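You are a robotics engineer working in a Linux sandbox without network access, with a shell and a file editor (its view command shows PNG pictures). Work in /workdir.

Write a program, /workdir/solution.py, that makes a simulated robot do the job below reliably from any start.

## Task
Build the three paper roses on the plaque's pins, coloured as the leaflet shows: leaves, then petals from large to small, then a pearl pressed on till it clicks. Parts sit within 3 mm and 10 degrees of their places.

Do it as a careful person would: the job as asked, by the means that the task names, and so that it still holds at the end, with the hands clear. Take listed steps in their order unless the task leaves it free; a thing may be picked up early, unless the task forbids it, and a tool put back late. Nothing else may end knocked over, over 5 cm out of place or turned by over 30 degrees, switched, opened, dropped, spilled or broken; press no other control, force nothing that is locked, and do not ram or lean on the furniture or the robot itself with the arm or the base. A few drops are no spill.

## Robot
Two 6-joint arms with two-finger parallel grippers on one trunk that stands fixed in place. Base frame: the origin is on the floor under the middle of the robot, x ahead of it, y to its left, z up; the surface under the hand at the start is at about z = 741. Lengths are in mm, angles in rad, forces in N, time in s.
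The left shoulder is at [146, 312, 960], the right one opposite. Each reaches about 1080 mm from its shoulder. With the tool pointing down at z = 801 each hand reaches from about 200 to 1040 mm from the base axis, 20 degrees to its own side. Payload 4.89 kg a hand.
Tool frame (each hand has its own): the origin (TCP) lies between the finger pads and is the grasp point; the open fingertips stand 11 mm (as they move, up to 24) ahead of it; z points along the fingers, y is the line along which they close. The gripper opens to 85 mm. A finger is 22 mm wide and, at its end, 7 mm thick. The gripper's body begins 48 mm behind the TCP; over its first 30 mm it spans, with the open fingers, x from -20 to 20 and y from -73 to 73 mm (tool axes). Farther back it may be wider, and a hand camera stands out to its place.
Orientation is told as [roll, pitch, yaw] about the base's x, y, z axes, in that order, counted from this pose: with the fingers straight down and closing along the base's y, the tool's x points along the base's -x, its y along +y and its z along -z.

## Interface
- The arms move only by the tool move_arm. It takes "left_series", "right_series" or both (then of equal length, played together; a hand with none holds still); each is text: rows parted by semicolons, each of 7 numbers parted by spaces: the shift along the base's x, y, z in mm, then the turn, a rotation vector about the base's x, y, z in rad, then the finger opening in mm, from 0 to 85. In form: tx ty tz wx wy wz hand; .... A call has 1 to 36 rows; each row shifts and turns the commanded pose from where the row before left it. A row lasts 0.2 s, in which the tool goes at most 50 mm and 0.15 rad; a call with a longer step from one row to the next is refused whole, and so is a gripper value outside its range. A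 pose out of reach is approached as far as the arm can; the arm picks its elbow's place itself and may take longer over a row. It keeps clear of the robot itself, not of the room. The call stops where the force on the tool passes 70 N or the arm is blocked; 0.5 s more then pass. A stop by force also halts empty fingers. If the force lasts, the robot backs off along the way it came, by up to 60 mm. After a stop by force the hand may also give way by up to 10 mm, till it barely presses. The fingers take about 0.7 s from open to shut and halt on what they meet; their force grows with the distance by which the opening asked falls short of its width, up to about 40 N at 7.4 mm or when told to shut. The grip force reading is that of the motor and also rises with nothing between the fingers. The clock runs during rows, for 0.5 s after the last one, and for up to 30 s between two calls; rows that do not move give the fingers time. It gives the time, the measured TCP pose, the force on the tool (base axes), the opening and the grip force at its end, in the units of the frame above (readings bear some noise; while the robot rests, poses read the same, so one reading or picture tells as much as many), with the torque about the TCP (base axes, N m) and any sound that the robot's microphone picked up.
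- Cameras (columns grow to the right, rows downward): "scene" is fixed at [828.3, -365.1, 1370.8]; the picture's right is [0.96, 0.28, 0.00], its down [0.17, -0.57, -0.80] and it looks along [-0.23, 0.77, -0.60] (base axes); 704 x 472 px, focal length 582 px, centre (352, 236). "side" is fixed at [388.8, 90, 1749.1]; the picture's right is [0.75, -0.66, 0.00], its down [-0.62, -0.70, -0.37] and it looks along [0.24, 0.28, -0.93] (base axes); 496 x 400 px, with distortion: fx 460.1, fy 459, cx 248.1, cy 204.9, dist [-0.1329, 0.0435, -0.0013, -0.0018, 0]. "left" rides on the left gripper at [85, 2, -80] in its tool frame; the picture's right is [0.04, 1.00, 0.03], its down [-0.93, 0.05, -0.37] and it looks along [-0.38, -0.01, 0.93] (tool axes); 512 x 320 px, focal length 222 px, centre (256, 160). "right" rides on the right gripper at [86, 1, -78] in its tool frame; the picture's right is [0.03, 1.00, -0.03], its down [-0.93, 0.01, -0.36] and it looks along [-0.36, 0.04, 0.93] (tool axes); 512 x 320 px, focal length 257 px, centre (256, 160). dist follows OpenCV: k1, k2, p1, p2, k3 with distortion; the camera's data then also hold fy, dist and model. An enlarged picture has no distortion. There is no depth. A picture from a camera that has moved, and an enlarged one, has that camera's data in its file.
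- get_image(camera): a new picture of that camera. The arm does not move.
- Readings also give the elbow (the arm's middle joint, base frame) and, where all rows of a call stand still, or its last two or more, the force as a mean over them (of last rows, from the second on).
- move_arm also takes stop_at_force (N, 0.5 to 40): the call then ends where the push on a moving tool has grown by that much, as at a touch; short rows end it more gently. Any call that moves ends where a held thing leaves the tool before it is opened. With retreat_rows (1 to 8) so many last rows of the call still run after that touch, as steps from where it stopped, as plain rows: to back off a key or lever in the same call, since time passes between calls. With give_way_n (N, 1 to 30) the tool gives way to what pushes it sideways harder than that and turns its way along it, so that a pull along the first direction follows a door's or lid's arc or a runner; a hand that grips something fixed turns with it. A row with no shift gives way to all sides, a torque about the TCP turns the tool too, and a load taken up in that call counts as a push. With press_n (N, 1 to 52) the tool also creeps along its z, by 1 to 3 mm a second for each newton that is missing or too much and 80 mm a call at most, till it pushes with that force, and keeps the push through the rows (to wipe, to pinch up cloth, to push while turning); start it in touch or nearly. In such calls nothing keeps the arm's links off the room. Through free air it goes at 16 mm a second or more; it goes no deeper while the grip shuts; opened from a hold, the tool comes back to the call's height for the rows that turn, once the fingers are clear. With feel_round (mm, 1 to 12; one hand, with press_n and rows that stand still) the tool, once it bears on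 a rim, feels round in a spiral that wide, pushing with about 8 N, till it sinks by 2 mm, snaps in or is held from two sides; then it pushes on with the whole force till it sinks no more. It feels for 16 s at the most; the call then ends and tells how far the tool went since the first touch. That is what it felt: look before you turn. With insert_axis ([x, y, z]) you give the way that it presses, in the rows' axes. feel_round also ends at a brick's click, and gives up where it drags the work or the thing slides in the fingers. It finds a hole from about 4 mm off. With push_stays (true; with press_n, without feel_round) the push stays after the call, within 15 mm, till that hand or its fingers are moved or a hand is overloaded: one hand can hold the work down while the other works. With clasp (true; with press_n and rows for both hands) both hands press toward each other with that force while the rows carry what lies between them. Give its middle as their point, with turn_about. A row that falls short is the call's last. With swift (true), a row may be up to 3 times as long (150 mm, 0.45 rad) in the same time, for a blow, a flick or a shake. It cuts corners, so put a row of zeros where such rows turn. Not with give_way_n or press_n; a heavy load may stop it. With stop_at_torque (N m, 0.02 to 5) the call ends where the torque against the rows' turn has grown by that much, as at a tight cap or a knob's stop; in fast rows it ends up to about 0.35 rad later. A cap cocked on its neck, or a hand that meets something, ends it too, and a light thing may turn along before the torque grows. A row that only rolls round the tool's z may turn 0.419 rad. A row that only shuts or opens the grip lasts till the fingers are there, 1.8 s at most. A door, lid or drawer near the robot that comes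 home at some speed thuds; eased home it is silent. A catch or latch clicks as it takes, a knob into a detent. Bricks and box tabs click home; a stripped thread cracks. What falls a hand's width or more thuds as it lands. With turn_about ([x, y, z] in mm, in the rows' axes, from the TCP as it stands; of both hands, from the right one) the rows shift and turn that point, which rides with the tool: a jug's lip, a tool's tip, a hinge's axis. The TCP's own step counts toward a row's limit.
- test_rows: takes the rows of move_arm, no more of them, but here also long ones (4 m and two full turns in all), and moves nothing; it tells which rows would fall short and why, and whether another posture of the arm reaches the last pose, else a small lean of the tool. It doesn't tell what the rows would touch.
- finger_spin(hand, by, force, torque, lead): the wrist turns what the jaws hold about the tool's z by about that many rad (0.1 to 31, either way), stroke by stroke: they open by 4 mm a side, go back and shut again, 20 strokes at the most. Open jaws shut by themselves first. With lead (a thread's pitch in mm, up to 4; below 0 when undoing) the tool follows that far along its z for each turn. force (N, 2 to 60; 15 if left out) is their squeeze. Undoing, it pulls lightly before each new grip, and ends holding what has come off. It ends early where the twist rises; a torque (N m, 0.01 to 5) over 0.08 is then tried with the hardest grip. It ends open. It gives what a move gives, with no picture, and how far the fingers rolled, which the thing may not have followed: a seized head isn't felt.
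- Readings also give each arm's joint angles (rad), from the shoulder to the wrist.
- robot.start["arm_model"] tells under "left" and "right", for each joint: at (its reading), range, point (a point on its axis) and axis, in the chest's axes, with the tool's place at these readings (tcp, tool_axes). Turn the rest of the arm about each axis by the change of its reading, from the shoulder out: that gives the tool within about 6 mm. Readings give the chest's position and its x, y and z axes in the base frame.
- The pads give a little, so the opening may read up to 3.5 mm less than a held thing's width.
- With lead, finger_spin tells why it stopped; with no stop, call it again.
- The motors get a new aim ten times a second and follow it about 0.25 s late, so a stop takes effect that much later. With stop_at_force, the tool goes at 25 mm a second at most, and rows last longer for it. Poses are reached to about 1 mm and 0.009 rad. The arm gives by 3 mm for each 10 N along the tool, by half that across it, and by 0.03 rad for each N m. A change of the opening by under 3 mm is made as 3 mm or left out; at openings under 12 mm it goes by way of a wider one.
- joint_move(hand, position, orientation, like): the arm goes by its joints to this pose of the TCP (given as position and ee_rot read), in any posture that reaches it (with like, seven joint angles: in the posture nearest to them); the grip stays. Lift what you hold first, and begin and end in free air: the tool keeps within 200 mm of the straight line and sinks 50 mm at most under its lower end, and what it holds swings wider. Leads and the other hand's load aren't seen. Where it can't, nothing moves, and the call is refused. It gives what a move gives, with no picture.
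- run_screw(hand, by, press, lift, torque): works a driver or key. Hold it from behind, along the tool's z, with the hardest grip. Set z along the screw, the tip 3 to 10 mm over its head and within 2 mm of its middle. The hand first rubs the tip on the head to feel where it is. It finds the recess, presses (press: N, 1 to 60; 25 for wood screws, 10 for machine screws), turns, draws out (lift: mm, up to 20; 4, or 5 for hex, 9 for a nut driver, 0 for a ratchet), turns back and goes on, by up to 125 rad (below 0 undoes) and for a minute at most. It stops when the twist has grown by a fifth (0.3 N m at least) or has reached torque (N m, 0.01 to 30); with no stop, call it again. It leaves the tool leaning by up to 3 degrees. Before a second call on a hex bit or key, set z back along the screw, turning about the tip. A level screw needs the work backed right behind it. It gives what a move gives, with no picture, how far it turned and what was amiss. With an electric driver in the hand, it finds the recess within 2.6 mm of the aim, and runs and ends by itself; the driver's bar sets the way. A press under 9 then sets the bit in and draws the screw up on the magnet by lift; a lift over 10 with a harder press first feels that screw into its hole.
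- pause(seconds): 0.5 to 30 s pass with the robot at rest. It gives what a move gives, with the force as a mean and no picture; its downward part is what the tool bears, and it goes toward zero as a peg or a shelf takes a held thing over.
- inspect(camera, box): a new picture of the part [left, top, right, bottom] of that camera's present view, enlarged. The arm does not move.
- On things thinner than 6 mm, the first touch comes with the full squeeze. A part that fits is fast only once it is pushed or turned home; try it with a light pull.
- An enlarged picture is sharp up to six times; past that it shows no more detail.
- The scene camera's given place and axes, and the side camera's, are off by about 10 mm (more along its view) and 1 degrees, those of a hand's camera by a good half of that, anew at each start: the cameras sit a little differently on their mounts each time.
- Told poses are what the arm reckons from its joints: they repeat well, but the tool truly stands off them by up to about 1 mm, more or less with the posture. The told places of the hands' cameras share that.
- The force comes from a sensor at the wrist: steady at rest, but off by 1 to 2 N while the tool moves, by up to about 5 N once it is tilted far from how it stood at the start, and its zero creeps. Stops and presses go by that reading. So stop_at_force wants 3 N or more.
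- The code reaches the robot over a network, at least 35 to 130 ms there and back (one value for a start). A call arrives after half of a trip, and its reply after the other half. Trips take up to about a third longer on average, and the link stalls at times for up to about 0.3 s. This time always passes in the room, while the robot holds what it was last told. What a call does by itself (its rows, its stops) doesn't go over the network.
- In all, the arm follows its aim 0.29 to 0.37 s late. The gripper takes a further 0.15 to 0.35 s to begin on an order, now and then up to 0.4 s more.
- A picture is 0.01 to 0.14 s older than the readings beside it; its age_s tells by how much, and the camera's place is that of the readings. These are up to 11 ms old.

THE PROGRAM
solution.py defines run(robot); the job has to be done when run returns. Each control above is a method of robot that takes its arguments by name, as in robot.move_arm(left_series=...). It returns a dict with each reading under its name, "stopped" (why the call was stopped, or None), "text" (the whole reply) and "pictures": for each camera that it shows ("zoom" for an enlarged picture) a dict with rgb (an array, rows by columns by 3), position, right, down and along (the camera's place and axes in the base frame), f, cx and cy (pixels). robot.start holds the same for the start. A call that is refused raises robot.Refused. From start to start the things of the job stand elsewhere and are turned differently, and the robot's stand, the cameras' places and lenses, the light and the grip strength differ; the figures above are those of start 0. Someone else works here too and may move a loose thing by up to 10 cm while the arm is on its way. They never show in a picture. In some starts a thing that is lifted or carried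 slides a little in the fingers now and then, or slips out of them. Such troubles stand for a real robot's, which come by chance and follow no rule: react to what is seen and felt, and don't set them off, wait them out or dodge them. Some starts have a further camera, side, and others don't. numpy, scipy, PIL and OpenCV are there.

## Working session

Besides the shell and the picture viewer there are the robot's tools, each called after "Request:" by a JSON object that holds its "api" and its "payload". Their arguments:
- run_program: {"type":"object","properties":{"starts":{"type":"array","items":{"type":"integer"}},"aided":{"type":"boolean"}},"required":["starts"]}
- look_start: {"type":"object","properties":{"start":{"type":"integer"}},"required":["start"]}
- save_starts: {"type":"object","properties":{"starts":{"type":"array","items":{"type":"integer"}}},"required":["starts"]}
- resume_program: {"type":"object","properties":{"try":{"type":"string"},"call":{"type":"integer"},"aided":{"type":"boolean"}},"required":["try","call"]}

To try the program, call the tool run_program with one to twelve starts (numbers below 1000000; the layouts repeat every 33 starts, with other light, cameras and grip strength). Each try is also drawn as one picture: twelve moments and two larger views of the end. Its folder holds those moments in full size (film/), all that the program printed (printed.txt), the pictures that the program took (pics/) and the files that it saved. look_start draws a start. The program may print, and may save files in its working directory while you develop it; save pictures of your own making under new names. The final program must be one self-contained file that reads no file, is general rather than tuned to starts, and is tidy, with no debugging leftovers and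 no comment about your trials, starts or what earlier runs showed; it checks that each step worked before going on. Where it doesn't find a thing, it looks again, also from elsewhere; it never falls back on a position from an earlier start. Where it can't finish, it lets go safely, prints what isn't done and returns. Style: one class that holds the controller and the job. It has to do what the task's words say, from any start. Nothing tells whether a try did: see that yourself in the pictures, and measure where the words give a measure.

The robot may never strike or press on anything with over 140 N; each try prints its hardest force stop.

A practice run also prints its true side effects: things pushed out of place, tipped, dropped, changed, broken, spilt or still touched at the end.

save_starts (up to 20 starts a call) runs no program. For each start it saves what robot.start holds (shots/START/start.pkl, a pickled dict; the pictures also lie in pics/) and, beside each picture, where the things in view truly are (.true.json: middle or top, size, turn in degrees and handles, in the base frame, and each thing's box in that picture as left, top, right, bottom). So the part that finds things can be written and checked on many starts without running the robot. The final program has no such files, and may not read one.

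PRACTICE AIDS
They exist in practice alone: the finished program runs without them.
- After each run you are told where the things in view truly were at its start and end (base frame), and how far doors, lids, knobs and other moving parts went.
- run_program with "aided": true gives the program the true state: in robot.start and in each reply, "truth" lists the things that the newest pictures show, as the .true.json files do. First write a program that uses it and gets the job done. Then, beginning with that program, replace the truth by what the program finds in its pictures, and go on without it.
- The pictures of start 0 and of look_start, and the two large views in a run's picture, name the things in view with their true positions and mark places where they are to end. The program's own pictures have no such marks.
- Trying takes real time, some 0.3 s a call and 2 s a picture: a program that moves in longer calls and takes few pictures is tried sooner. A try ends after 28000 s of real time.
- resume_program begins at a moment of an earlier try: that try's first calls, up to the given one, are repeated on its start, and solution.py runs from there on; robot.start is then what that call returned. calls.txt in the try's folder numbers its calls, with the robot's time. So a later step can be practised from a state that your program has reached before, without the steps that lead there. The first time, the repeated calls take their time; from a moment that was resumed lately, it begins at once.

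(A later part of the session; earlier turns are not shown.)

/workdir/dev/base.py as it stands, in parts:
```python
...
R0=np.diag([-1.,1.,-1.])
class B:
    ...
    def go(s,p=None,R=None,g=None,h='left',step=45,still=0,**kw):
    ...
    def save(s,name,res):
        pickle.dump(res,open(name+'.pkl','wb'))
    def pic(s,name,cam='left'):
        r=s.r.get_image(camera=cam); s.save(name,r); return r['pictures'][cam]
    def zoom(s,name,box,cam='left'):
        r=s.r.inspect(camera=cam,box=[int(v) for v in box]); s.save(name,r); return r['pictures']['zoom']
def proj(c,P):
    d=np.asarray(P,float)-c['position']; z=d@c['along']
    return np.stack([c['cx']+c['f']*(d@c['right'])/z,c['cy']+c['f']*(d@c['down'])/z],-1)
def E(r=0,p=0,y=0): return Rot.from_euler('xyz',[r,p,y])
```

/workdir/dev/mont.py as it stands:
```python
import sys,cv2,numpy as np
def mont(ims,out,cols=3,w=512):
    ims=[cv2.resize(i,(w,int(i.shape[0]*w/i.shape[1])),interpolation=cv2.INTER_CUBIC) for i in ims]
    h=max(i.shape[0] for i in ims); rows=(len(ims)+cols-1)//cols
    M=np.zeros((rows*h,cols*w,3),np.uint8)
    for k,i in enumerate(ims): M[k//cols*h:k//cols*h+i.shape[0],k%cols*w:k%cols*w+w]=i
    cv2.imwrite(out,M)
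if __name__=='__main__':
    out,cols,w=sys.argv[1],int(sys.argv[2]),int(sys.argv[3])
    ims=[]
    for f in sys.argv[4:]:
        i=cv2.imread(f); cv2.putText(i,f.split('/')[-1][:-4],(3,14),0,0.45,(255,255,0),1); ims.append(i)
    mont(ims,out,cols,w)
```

View /tmp/a.png

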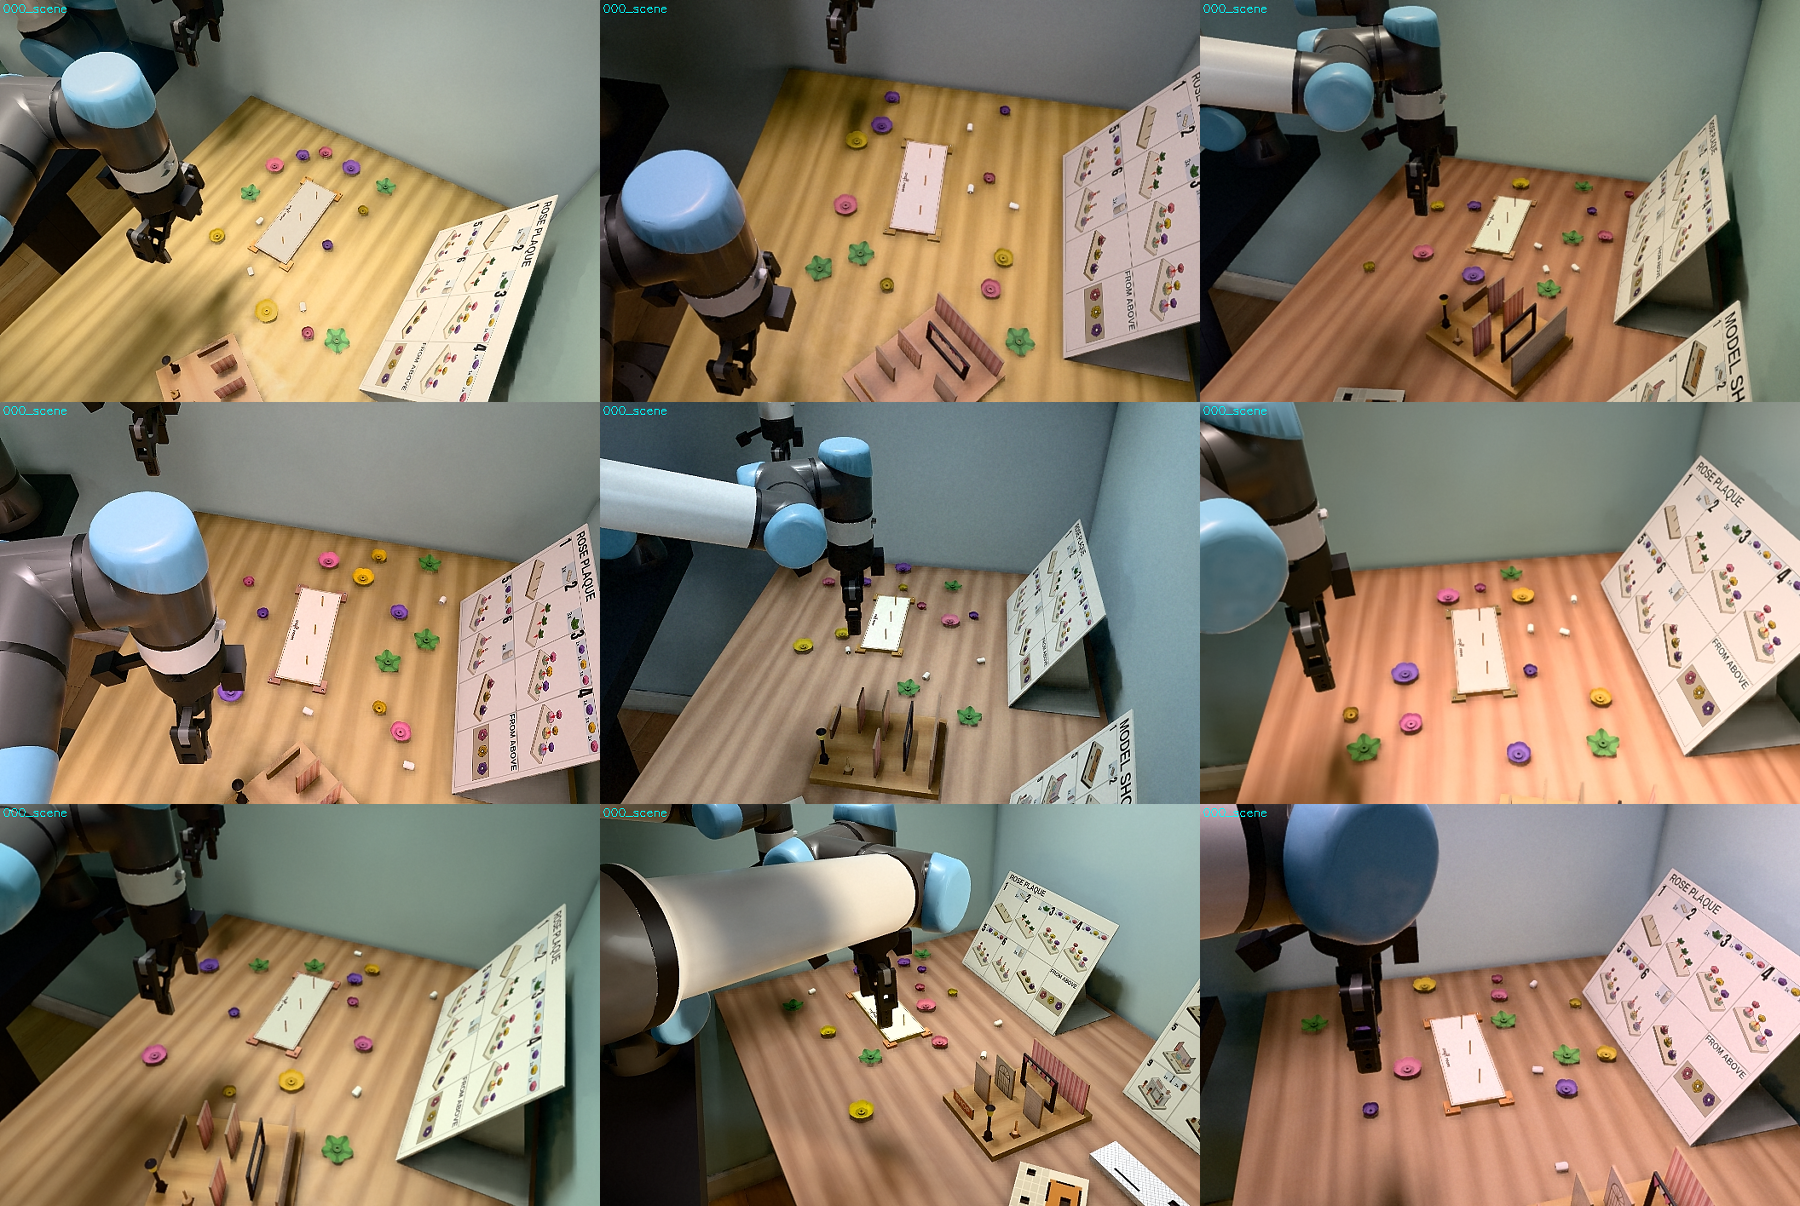

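View /tmp/b.png

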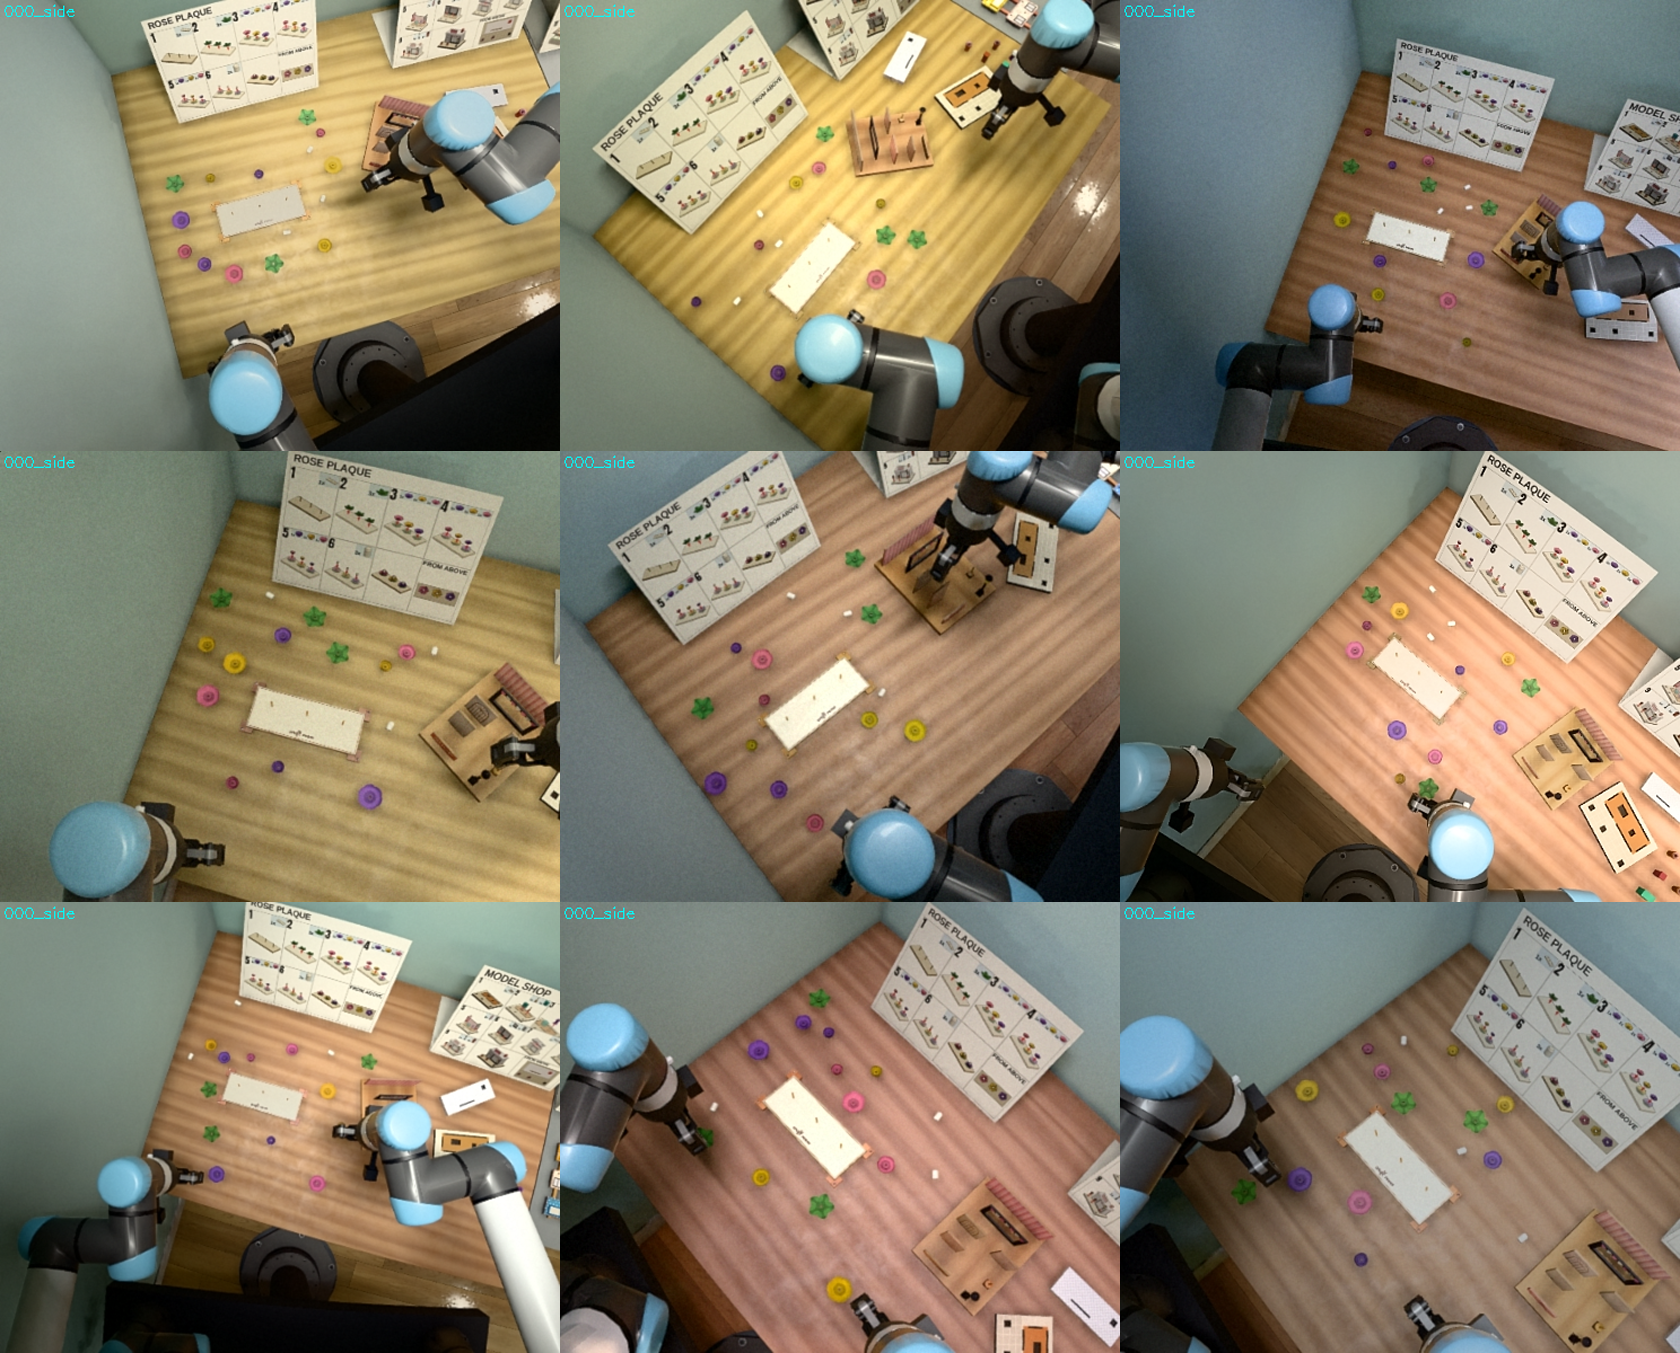

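```bash
cd /workdir; cat dev/base.py > solution.py; cat >> solution.py <<'E'
def run(robot):
    b=B(robot)
    r=b.go([350,-450,1100],h='right'); print(r['right_position'],r['right_elbow'])
    sc=robot.start['pictures']['scene']
    P=np.array([600,150,960.])
    v=P+[0,0,70]-sc['position']; v/=np.linalg.norm(v)
    z=np.array([0,0,-1.])+v*v[2]; z/=np.linalg.norm(z)
    for k,M in enumerate([np.c_[np.cross(v,z),v,z],np.c_[v,np.cross(z,v),z]]):
        r=b.go(P,Rot.from_matrix(M@R0.T),g=85,still=3); print(r['left_position'],r['left_ee_rot'],r['left_joint angles'])
        u,w=proj(sc,P-z*90)
        b.zoom('grip%d'%k,[u-190,w-130,u+190,w+130],'scene')
    b.go(g=13,still=4); b.zoom('grip2',[u-190,w-130,u+190,w+130],'scene')
    b.go(g=50,still=4); b.zoom('grip3',[u-190,w-130,u+190,w+130],'scene')
    r=b.go([840,120,860],E(0,-0.5,0),g=85)
    c=b.pic('leaflet'); b.zoom('l1',[128,100,384,260])
    # table touch
    for g in (85,60,40,25,13,0):
        b.go([400,130,790],E(),g=g,still=3)
        r=b.go([400,130,740],step=1.5,stop_at_force=4); print(g,r['left_opening'],r['left_position'],r['left_wrist_force'],r['time'])
    b.go([400,130,850],g=85)
    for name,P in [('pearl',[474,368,747]),('leaf',[421,318,745]),('large',[641,151,747]),('medium',[461,230,747]),('small',[707,264,747])]:
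        for k,(dp,pitch) in enumerate([([45,0,50],0.4),([20,0,45],-0.5)]):
            r=b.go(np.array(P)+dp+[0,0,20],E(0,pitch,0),still=1)
            c=b.pic(name+str(k)); u,v=proj(c,P)
            b.zoom(name+str(k)+'_z',[u-80,v-50,u+80,v+50])
        b.go(np.array(P)+[0,0,100])
E
```

```text
(no output)
```

Request:
{"api": "run_program", "payload": {"starts": [0], "aided": true}}

```text
start 0: the program ran to its end; ended at 86 s after 60 calls; force stops 0; side effects: none; picture: runs/005_start0/film.png
truly, at the start (base frame, mm): leaf ring middle [742.0, 541.0, 745.0], turned -4.0 degrees; leaf ring middle [421.0, 318.0, 745.0], turned 115.0 degrees; leaf ring middle [472.0, 464.0, 745.0], turned -81.0 degrees; large petal cup middle [641.0, 151.0, 747.0], turned 131.0 degrees; large petal cup middle [663.0, 538.0, 747.0], turned -162.0 degrees; large petal cup middle [573.0, 506.0, 747.0], turned 75.0 degrees; medium petal cup middle [413.0, 521.0, 747.0], turned -20.0 degrees; medium petal cup middle [461.0, 230.0, 747.0], turned -3.0 degrees; medium petal cup middle [705.0, 432.0, 747.0], turned -75.0 degrees; small petal cup middle [729.0, 379.0, 747.0], turned -115.0 degrees; small petal cup middle [707.0, 264.0, 747.0], turned -88.0 degrees; small petal cup middle [826.0, 499.0, 747.0], turned 107.0 degrees; pearl stud middle [777.0, 85.0, 747.0], turned -103.0 degrees; pearl stud middle [743.0, 111.0, 747.0], turned 57.0 degrees; pearl stud middle [474.0, 368.0, 747.0], turned 61.0 degrees; short shop wall middle [590.0, -26.0, 788.0], turned -82.0 degrees
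truly, at the end (base frame, mm): leaf ring middle [742.0, 541.0, 745.0], turned -4.0 degrees; leaf ring middle [421.0, 318.0, 745.0], turned 115.0 degrees; leaf ring middle [472.0, 464.0, 745.0], turned -81.0 degrees; large petal cup middle [641.0, 151.0, 747.0], turned 131.0 degrees; large petal cup middle [663.0, 538.0, 747.0], turned -162.0 degrees; large petal cup middle [573.0, 506.0, 747.0], turned 75.0 degrees; medium petal cup middle [413.0, 521.0, 747.0], turned -20.0 degrees; medium petal cup middle [461.0, 230.0, 747.0], turned -3.0 degrees; medium petal cup middle [705.0, 432.0, 747.0], turned -75.0 degrees; small petal cup middle [729.0, 379.0, 747.0], turned -115.0 degrees; small petal cup middle [707.0, 264.0, 747.0], turned -88.0 degrees; small petal cup middle [826.0, 499.0, 747.0], turned 107.0 degrees; pearl stud middle [777.0, 85.0, 747.0], turned -103.0 degrees; pearl stud middle [743.0, 111.0, 747.0], turned 57.0 degrees; pearl stud middle [474.0, 368.0, 747.0], turned 61.0 degrees; door plaque middle [570.0, 312.0, 762.0], turned -91.0 degrees
[349.5, -449.8, 1099.5] [-129.9, -284.9, 1315.2]
[600.0, 149.6, 960.8] [-0.548, 0.0, 0.415] [0.044, 0.201, 0.0, 2.012, 2.477, 1.086, 0.525]
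[600.0, 149.6, 960.7] [0.0, -0.545, -1.152] [0.045, 0.201, 0.0, 2.011, 2.477, 1.089, -1.042]
STOPPED stopped in row 28 (left hand): the force on the tool changed by as much as was asked; the commanded pose now lies on the row's line, as far along as the tool got
85 85.3 [400.6, 130.3, 751.4] [-0.7, -0.3, 0.6] 26.9
STOPPED stopped in row 22 (left hand): the force on the tool changed by as much as was asked; the commanded pose now lies on the row's line, as far along as the tool got
60 60.5 [399.3, 130.2, 759.2] [-0.2, 0.1, 0.3] 33.3
STOPPED stopped in row 20 (left hand): the force on the tool changed by as much as was asked; the commanded pose now lies on the row's line, as far along as the tool got
40 40.5 [400.5, 129.8, 763.0] [-0.7, 0.2, 0.2] 39.4
STOPPED stopped in row 19 (left hand): the force on the tool changed by as much as was asked; the commanded pose now lies on the row's line, as far along as the tool got
25 25.1 [400.0, 129.8, 764.2] [-0.5, -0.1, -0.1] 45.2
STOPPED stopped in row 19 (left hand): the force on the tool changed by as much as was asked; the commanded pose now lies on the row's line, as far along as the tool got
13 13.2 [400.3, 130.0, 764.7] [0.0, -0.3, 0.1] 51.0
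STOPPED stopped in row 20 (left hand): the force on the tool changed by as much as was asked; the commanded pose now lies on the row's line, as far along as the tool got
0 0.0 [399.4, 130.0, 764.5] [-0.4, 0.0, 0.2] 56.9
```

```bash
cd /workdir; cat > dev/pk.py <<'E'
import sys,pickle,cv2,numpy as np
sys.path.insert(0,'/workdir/dev')
from mont import mont
def load(f):
    r=pickle.load(open(f,'rb')); c=list(r['pictures'].values())[0]; return r,c
if __name__=='__main__':
    out,cols,w,d=sys.argv[1],int(sys.argv[2]),int(sys.argv[3]),sys.argv[4]
    ims=[]
    for f in sys.argv[5:]:
        r,c=load(d+'/'+f+'.pkl'); i=c['rgb'][...,::-1].copy(); cv2.putText(i,f,(3,14),0,0.45,(255,255,0),1); ims.append(i)
    mont(ims,out,cols,w)
E
cat > /tmp/g.py <<'E'
import sys; sys.path.insert(0,'/workdir/dev')
from pk import *; from base import *
ims=[]
for k in range(4):
    r,c=load('runs/005_start0/grip%d.pkl'%k)
    M=E(*r['left_ee_rot']).as_matrix()@R0; p=np.array(r['left_position'])
    a,z=np.meshgrid(np.arange(-130,130,0.333),np.arange(-220,40,0.333))
    ax=M[:,0] if k==0 else M[:,1]
    uv=proj(c,p+a[...,None]*ax+z[...,None]*M[:,2]).astype(np.float32)
    i=cv2.remap(c['rgb'][...,::-1].copy(),uv[...,0],uv[...,1],cv2.INTER_CUBIC); i=(255*(i/255.)**0.5).astype(np.uint8)
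    for t in range(-120,130,20):
        x=int((t+130)*3); cv2.line(i,(x,0),(x,780),(0,255,0) if t else (0,0,255),1); cv2.putText(i,str(t),(x,12),0,0.4,(255,255,255))
    for t in range(-220,40,20):
        x=int((t+220)*3); cv2.line(i,(0,x),(780,x),(0,255,0) if t else (0,0,255),1); cv2.putText(i,str(t),(0,x),0,0.4,(255,255,255))
    ims.append(i)
mont(ims,'/tmp/a.png',2,780)
E
python3 /tmp/g.py; python3 dev/pk.py /tmp/b.png 3 560 runs/005_start0 leaflet l1 pearl0_z pearl1_z leaf0_z leaf1_z large0_z large1_z medium0_z medium1_z small0_z small1_z
```

```text
Traceback (most recent call last):
  File "/tmp/g.py", line 6, in <module>
    M=E(*r['left_ee_rot']).as_matrix()@R0; p=np.array(r['left_position'])
         ~^^^^^^^^^^^^^^^
KeyError: 'left_ee_rot'
```

View /tmp/a.png

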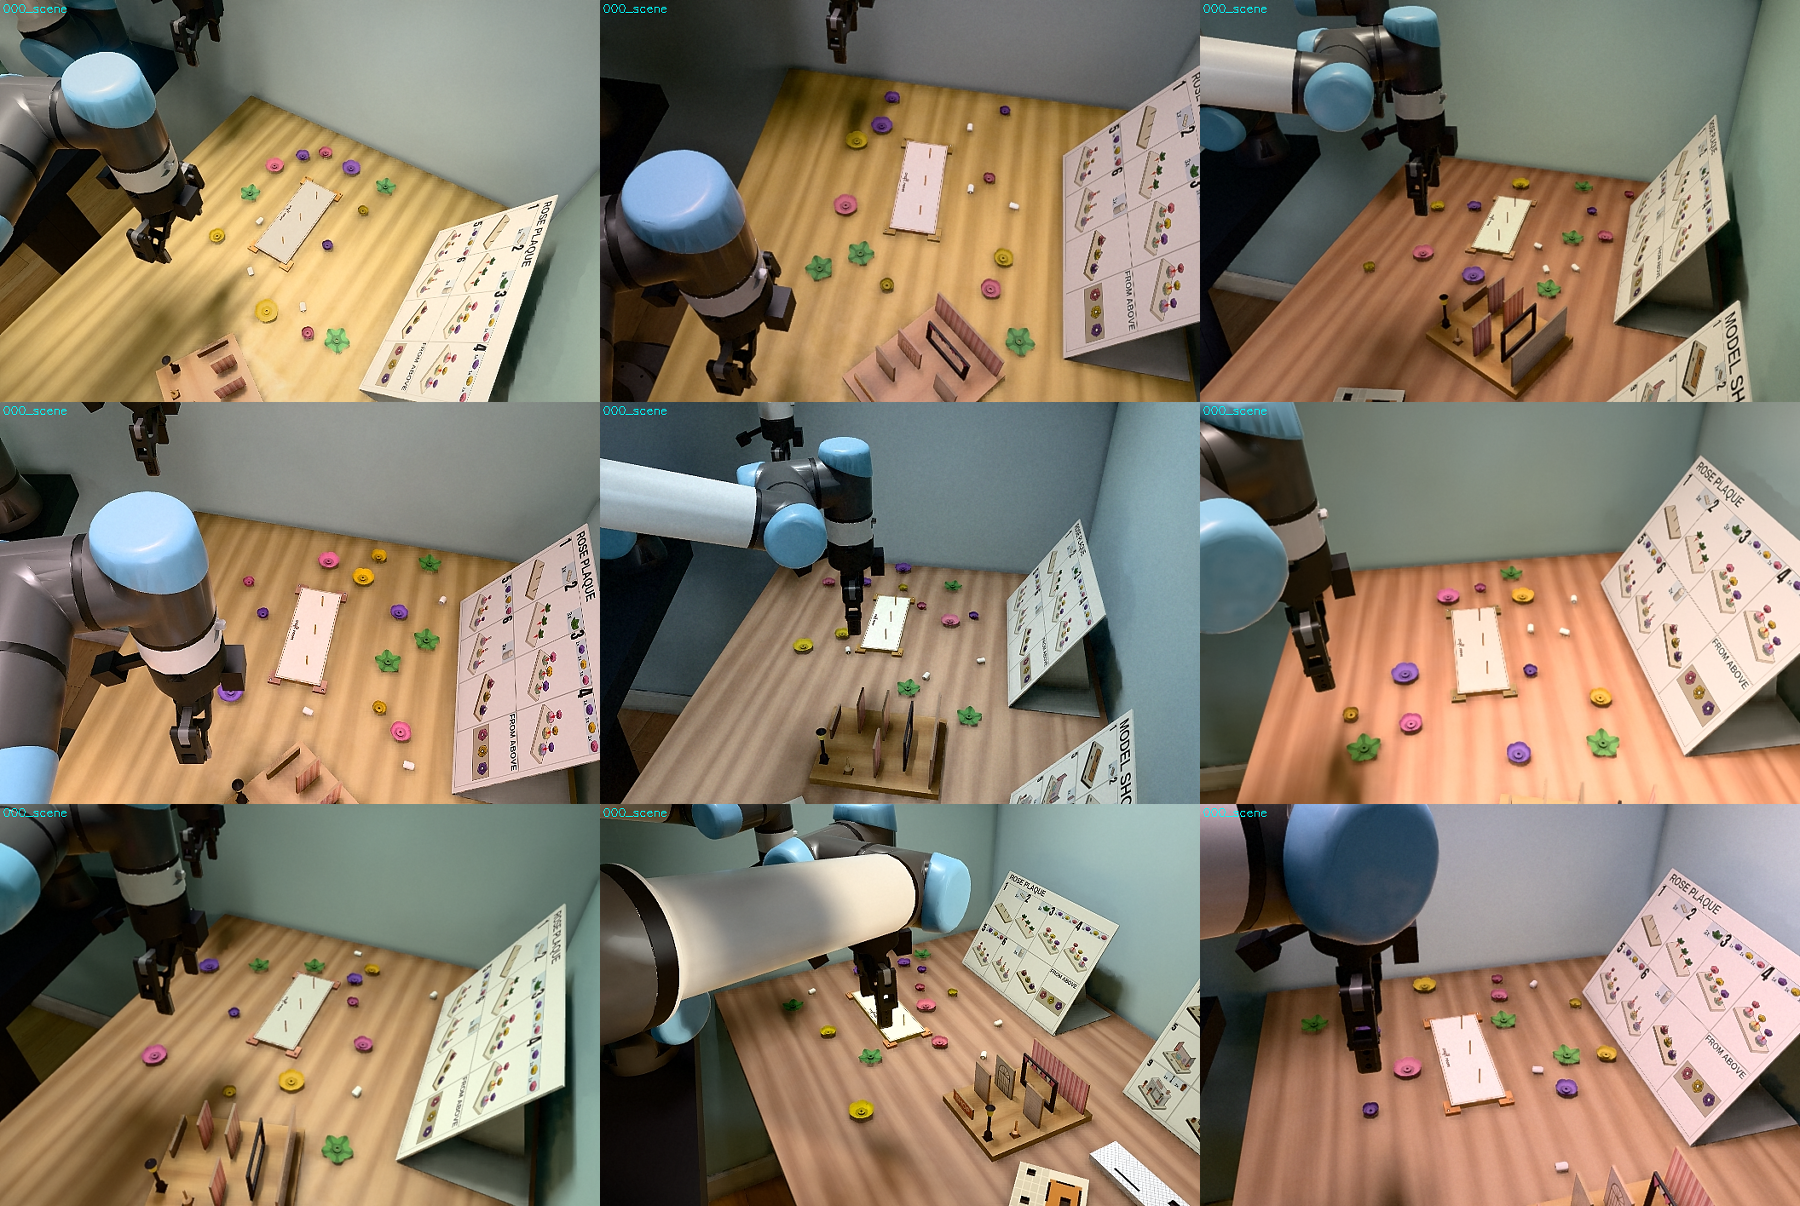

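View /tmp/b.png

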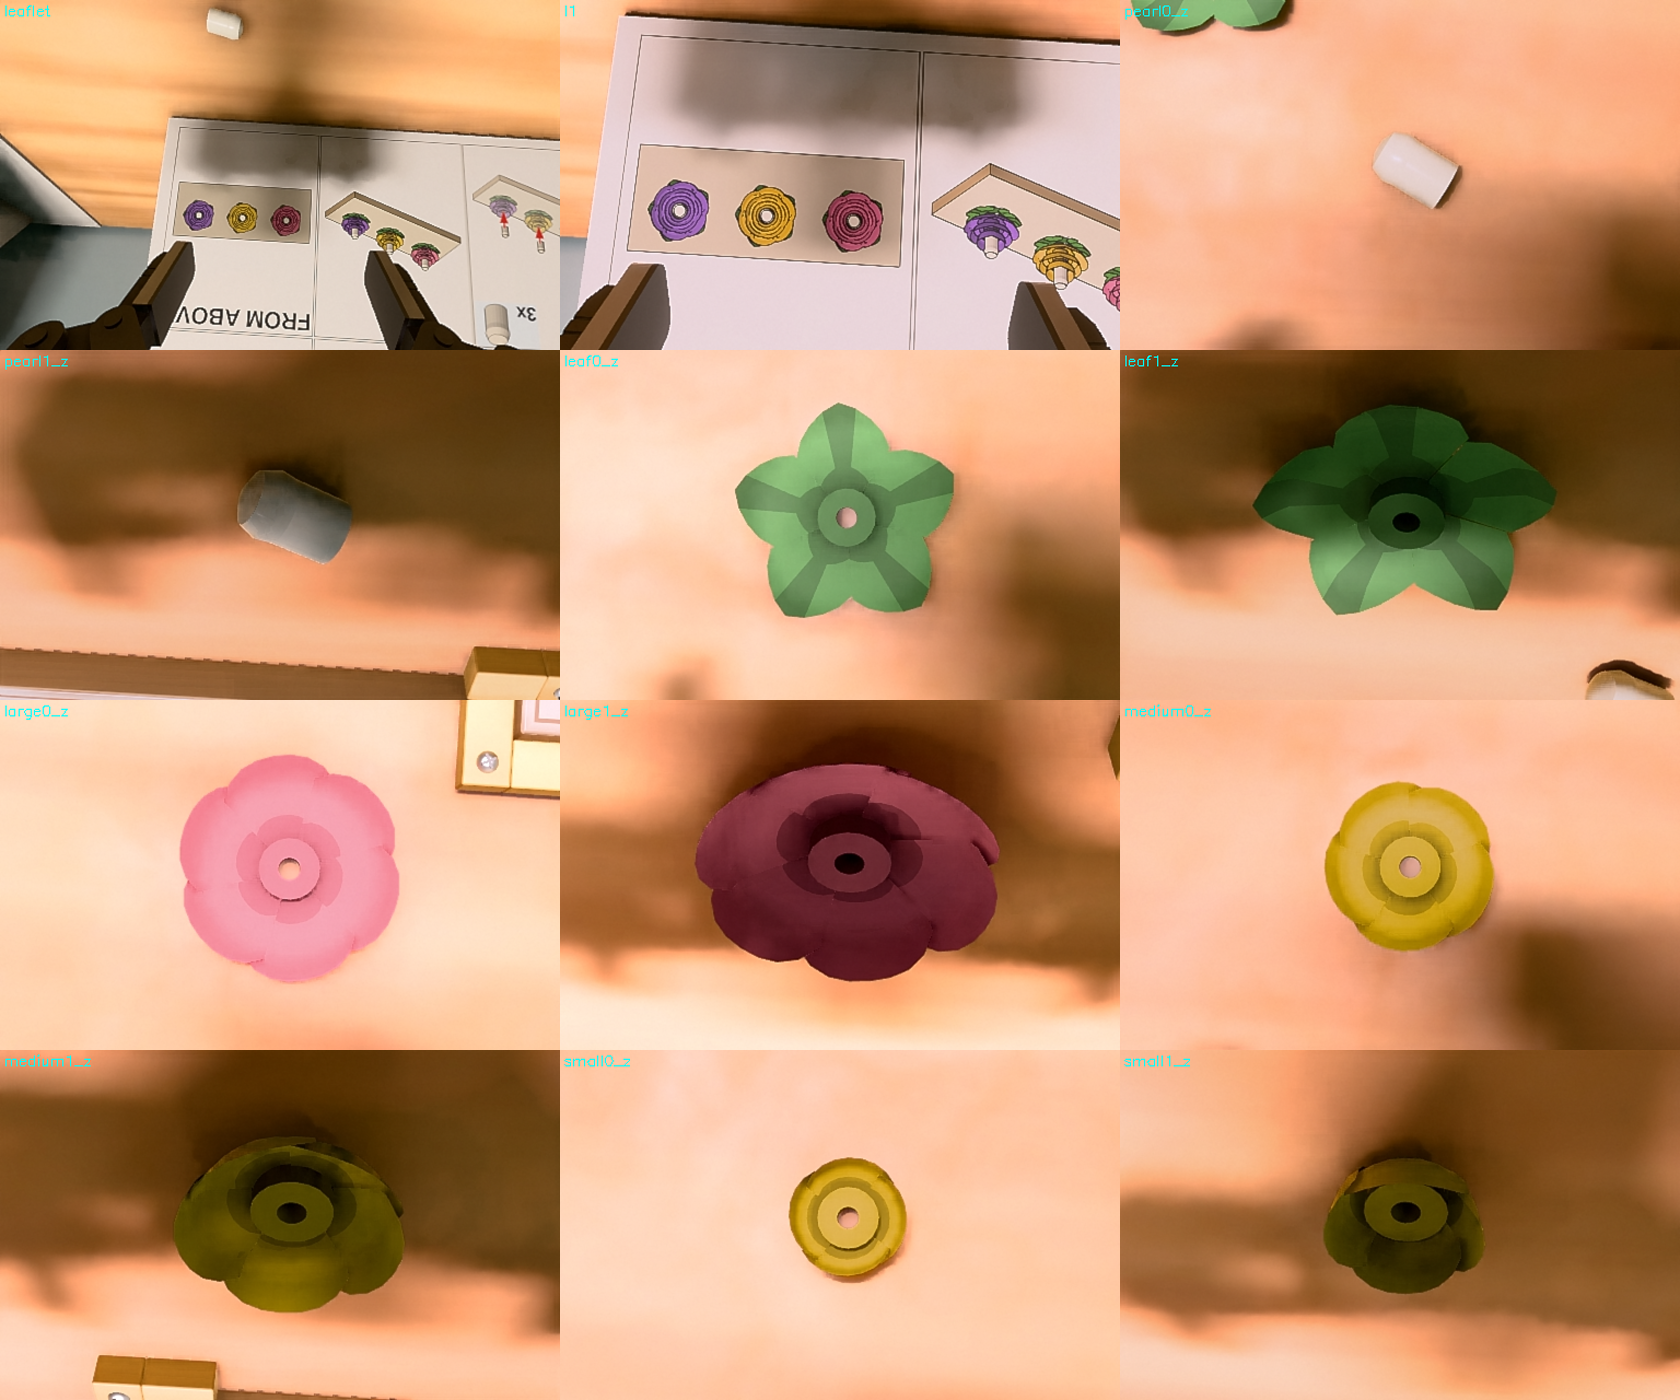

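```bash
cd /workdir; sed -i "s/M=E(\*r\['left_ee_rot'\]).as_matrix()@R0; p=np.array(r\['left_position'\])/M=E(*([-0.548,0,0.415] if k==0 else [0,-0.545,-1.152])).as_matrix()@R0; p=np.array([600,149.6,960.8])/" /tmp/g.py; sed -i 's/mont(ims,/mont(ims[:3],/; s/,2,780)/,3,640)/' /tmp/g.py; python3 /tmp/g.py; python3 -c "
import pickle
for f in ('grip0','leaflet'): r=pickle.load(open('runs/005_start0/%s.pkl'%f,'rb')); print({k:v for k,v in r.items() if k not in('pictures','truth')})"
```

```text
{'stopped': None, 'text': '1.82 times; it has an f, cx and cy of its own', '1.82 times; it has an f, cx and cy of its own': ''}
{'stopped': None, 'text': 'taken', 'taken': ''}
```

View /tmp/a.png

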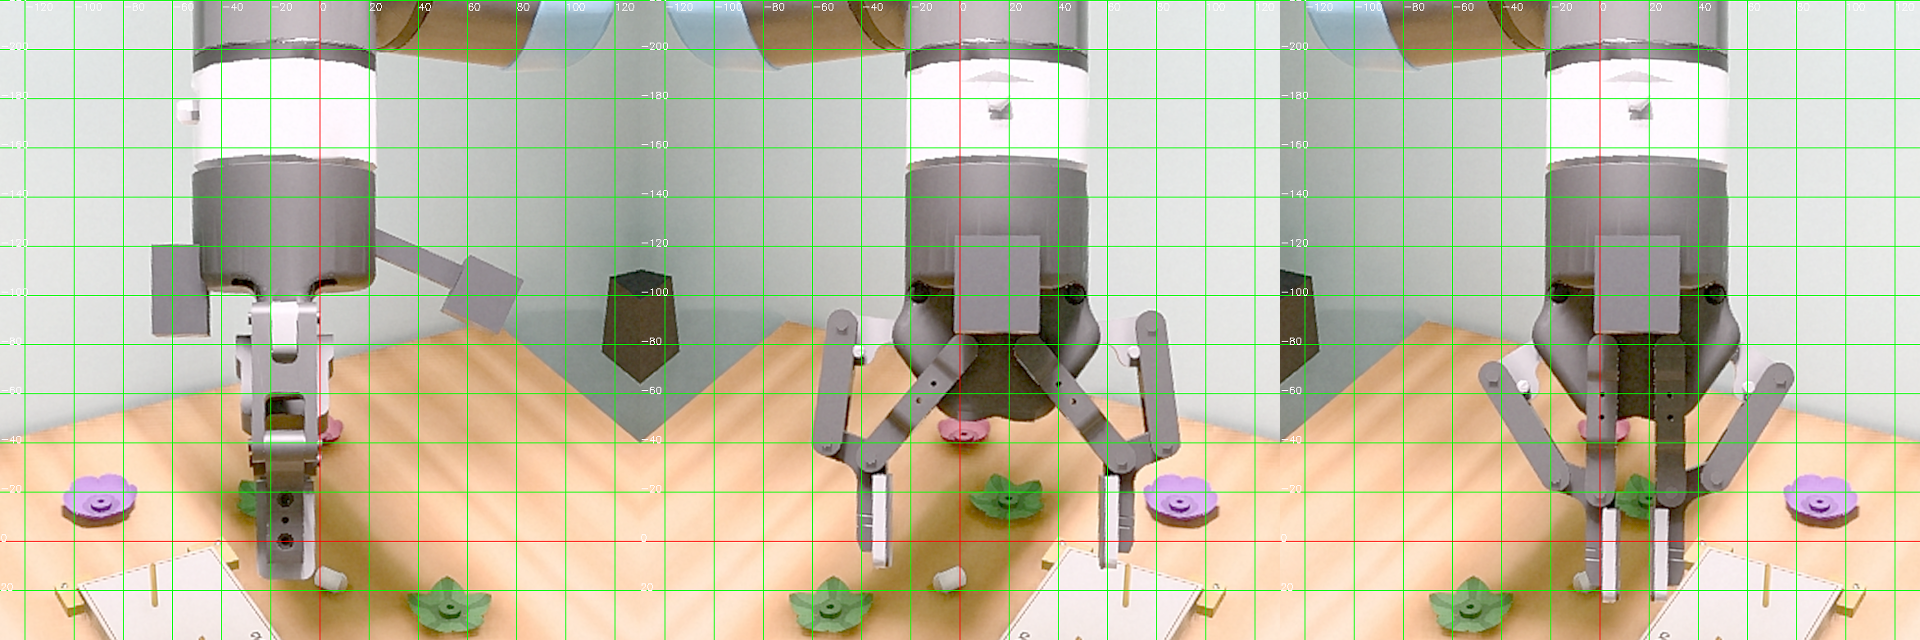

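```bash
cd /workdir; cat > /tmp/c.py <<'E'
import sys; sys.path.insert(0,'/workdir/dev')
from base import *
np.set_printoptions(suppress=True,precision=2,linewidth=200)
for s in range(0,40,2):
    d=pickle.load(open(f'shots/{s}/start.pkl','rb'))
    c=d['pictures']['left']; M=E(*d['left_ee_rot']).as_matrix()@R0; sc=d['pictures']['scene']
    print(s,c['rgb'].shape[:2],c['f'],c['cx'],c.get('dist'),M.T@(c['position']-d['left_position']),M.T@c['along'],'|',sc['rgb'].shape[:2],sc['position'].round(),sc['f'],sc.get('model'),d['arm_model']['left']['point'][0],d['chest position'][2])
print([json.load(open('runs/004_start0/pics/%s_left.json'%n))['position'] for n in ('014','017','021','027')])
E
python3 /tmp/c.py
```

```text
0 (320, 512) 222.4 256.0 None [ 84.4   0.6 -79.6] [-0.38 -0.01  0.93] | (472, 704) [ 828. -365. 1371.] 582.0 None [60.0, 420.0, 0.0] 960.1
2 (320, 512) 237.1 256.0 None [ 83.5    0.23 -72.6 ] [-0.36  0.02  0.93] | (472, 704) [ 897. -344. 1432.] 569.4 None [60.0, 420.0, 0.0] 960.0
4 (320, 512) 255.0 256.0 None [ 83.7   3.  -75.4] [-0.41 -0.04  0.91] | (472, 704) [ 512. -401. 1338.] 592.0 None [60.0, 420.0, 0.0] 960.1
6 (320, 512) 218.6 256.0 None [ 79.7   0.6 -76.4] [-0.43  0.01  0.9 ] | (472, 704) [ 878. -422. 1336.] 552.8 None [60.0, 420.0, 0.0] 959.8
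8 (320, 512) 255.0 256.0 None [ 76.3  -7.2 -75.3] [-0.39 -0.02  0.92] | (472, 704) [ 926. -343. 1466.] 549.3 None [60.0, 420.0, 0.0] 960.0
10 (320, 512) 208.0 256.0 None [ 75.1  -2.2 -76.8] [-0.5  -0.04  0.86] | (472, 704) [ 861. -856. 1504.] 648.4 None [60.0, 420.0, 0.0] 959.9
12 (320, 512) 237.8 256.0 None [ 73.5  -4.8 -73.7] [-0.47 -0.04  0.88] | (472, 704) [ 947. -298. 1504.] 436.3 None [60.0, 420.0, 0.0] 959.9
14 (320, 512) 238.5 256.0 None [ 78.8   4.4 -72.9] [-0.42  0.03  0.91] | (472, 704) [1008. -302. 1400.] 594.0 None [60.0, 420.0, 0.0] 959.8
16 (320, 512) 237.4 256.0 None [ 79.85   5.1  -74.54] [-0.38  0.06  0.92] | (472, 704) [ 725. -463. 1563.] 593.8 None [60.0, 420.0, 0.0] 960.0
18 (320, 512) 209.0 256.0 None [ 85.39  -5.17 -77.2 ] [-0.42  0.01  0.91] | (472, 704) [ 848. -192. 1582.] 640.1 None [60.0, 420.0, 0.0] 960.0
20 (320, 512) 218.4 256.0 None [ 81.2   1.9 -77.4] [-0.43 -0.03  0.9 ] | (472, 704) [ 928. -548. 1396.] 533.2 None [60.0, 420.0, 0.0] 960.1
22 (320, 512) 241.9 256.0 None [ 77.29  -2.85 -78.6 ] [-0.46  0.02  0.89] | (472, 704) [ 508. -398. 1347.] 599.9 None [60.0, 420.0, 0.0] 959.9
24 (320, 512) 236.5 256.0 None [ 79.85  -2.85 -75.65] [-0.4   0.05  0.92] | (472, 704) [ 293. -606. 1495.] 648.4 None [60.0, 420.0, 0.0] 960.1
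26 (320, 512) 241.3 256.0 None [ 77.71   4.59 -72.89] [-0.36 -0.02  0.93] | (472, 704) [ 802. -476. 1402.] 603.1 None [60.0, 420.0, 0.0] 959.9
28 (320, 512) 219.0 256.0 None [ 78.6   3.4 -73.3] [-0.36  0.04  0.93] | (472, 704) [ 730. -330. 1564.] 567.1 None [60.0, 420.0, 0.0] 959.9
30 (320, 512) 212.3 256.0 None [ 81.15  -5.1  -78.85] [-0.46 -0.03  0.89] | (472, 704) [ 547. -331. 1599.] 648.4 None [60.0, 420.0, 0.0] 959.9
32 (320, 512) 210.7 256.0 None [ 80.7   -3.98 -72.4 ] [-0.39 -0.03  0.92] | (472, 704) [ 515. -345. 1368.] 619.3 None [60.0, 420.0, 0.0] 960.1
34 (320, 512) 245.7 256.0 None [ 82.5  -4.  -74.6] [-0.39 -0.04  0.92] | (472, 704) [ 378. -485. 1316.] 608.5 None [60.0, 420.0, 0.0] 960.0
36 (320, 512) 229.8 256.0 None [ 85.6   0.7 -79.3] [-0.49 -0.02  0.87] | (472, 704) [ 741. -292. 1481.] 551.6 None [60.0, 420.0, 0.0] 959.9
38 (320, 512) 228.1 256.0 None [ 78.4   2.8 -74.8] [-0.38  0.06  0.92] | (472, 704) [ 881. -547. 1358.] 559.4 None [60.0, 420.0, 0.0] 960.0
[[388.1, 465.1, 909.5], [444.1, 486.4, 909.8], [619.8, 434.1, 910.4], [658.2, 111.8, 910.1]]
```

```bash
cd /workdir; cat >> dev/base.py <<'E'
def AT(az,lean): return E(0,np.radians(lean),np.radians(az-180))
def tipz(w): return np.interp(w,[0,13,25,40,60,85],[23.8,24,23.5,22.2,18.6,10.8])
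def tcp_for(P,az,lean,w,clear,h):
    """P: foot centre of the part; clear: lowest corner above foot; h: contact height"""
    M=AT(az,lean).as_matrix()@R0; l=np.radians(lean)
    up=np.array([np.sin(l),0,-np.cos(l)]); fw=np.array([np.cos(l),0,np.sin(l)])
    s=1 if lean>=0 else -1
    corner=np.array([-11.*s,0,tipz(w)]); hh=h-clear; t=np.tan(abs(l))
    mid=0.5*(-hh*t+min(hh/max(t,1e-6),22/np.cos(l)-hh*t))
    foot=corner+fw*mid*s-up*clear
    return np.array(P,float)-M@foot, foot
def zoom_at(b,name,P,half=45):
    c=b.pic(name); u,v=proj(c,P); k=half*c['f']/np.linalg.norm(P-c['position'])
    r=b.r.inspect(camera='left',box=[int(x) for x in(u-k*1.6,v-k,u+k*1.6,v+k)]); r['reading']={k:v for k,v in b.last.items() if k.startswith('left')}; b.save(name+'_z',r)
    return r
def show(b,tag,name=None):
    r=b.last; print(tag,r['time'],r['left_position'],r['left_ee_rot'],r['left_wrist_force'],r['left_opening'],r['left_gripper_force'],[l for l in r['text'].split('\n') if not l.startswith(('left','right','chest','time','stops'))])
def near(r,P):
    t=min([t for t in r['truth'] if 'plaque' not in t['name']],key=lambda t:np.linalg.norm(np.array(t['centre'])-P)); print('   truth',t['name'],t['centre'],t['yaw'],t['tilt'],t['foot_top_z'])
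E
cat dev/base.py > solution.py; cat >> solution.py <<'E'
def run(robot):
    b=B(robot)
    b.go([350,-450,1100],h='right')
    pin=np.array([578,312,783.])
    for k,(az,lean,dz) in enumerate([(180,0,50),(180,30,50),(110,30,50),(40,10,50),(70,30,50),(70,30,8)]):
        p,_=tcp_for(pin+[0,0,dz],az,lean,50,1,8); b.go(p,AT(az,lean),g=70,still=3); show(b,'view')
        zoom_at(b,'pin%d'%k,pin,30)
    for name,P,w,h in [('large',[641,151,741],48,11),('medium',[461,230,741],37,11),('small',[707,264,741],26,11),('leaf',[421,318,741],52,8)]:
        P=np.array(P,float)
        p,foot=tcp_for(P,70,30,w,1,h)
        b.go(p+[0,0,60],g=w+14); b.go(p,still=2); show(b,name+' down')
        near(zoom_at(b,name+'_a',P+[0,0,5],35),P)
        for g in (w,w-3,w-6):
            b.go(g=g,still=2); show(b,'grip %d'%g)
        near(zoom_at(b,name+'_b',P+[0,0,5],35),P)
        b.go(p+[0,0,55],still=2); show(b,'lift')
        near(zoom_at(b,name+'_c',P+[0,0,60],35),P+[0,0,60])
        if name!='leaf':
            b.go(p,still=1); b.go(g=w+14,still=2); b.go(p+[0,0,60])
    p,_=tcp_for(pin+[0,0,5],70,30,w,1,h)
    b.go(p,still=3); show(b,'over'); near(zoom_at(b,'over',pin+[0,0,10],35),pin)
E
```

```text
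(no output)
```

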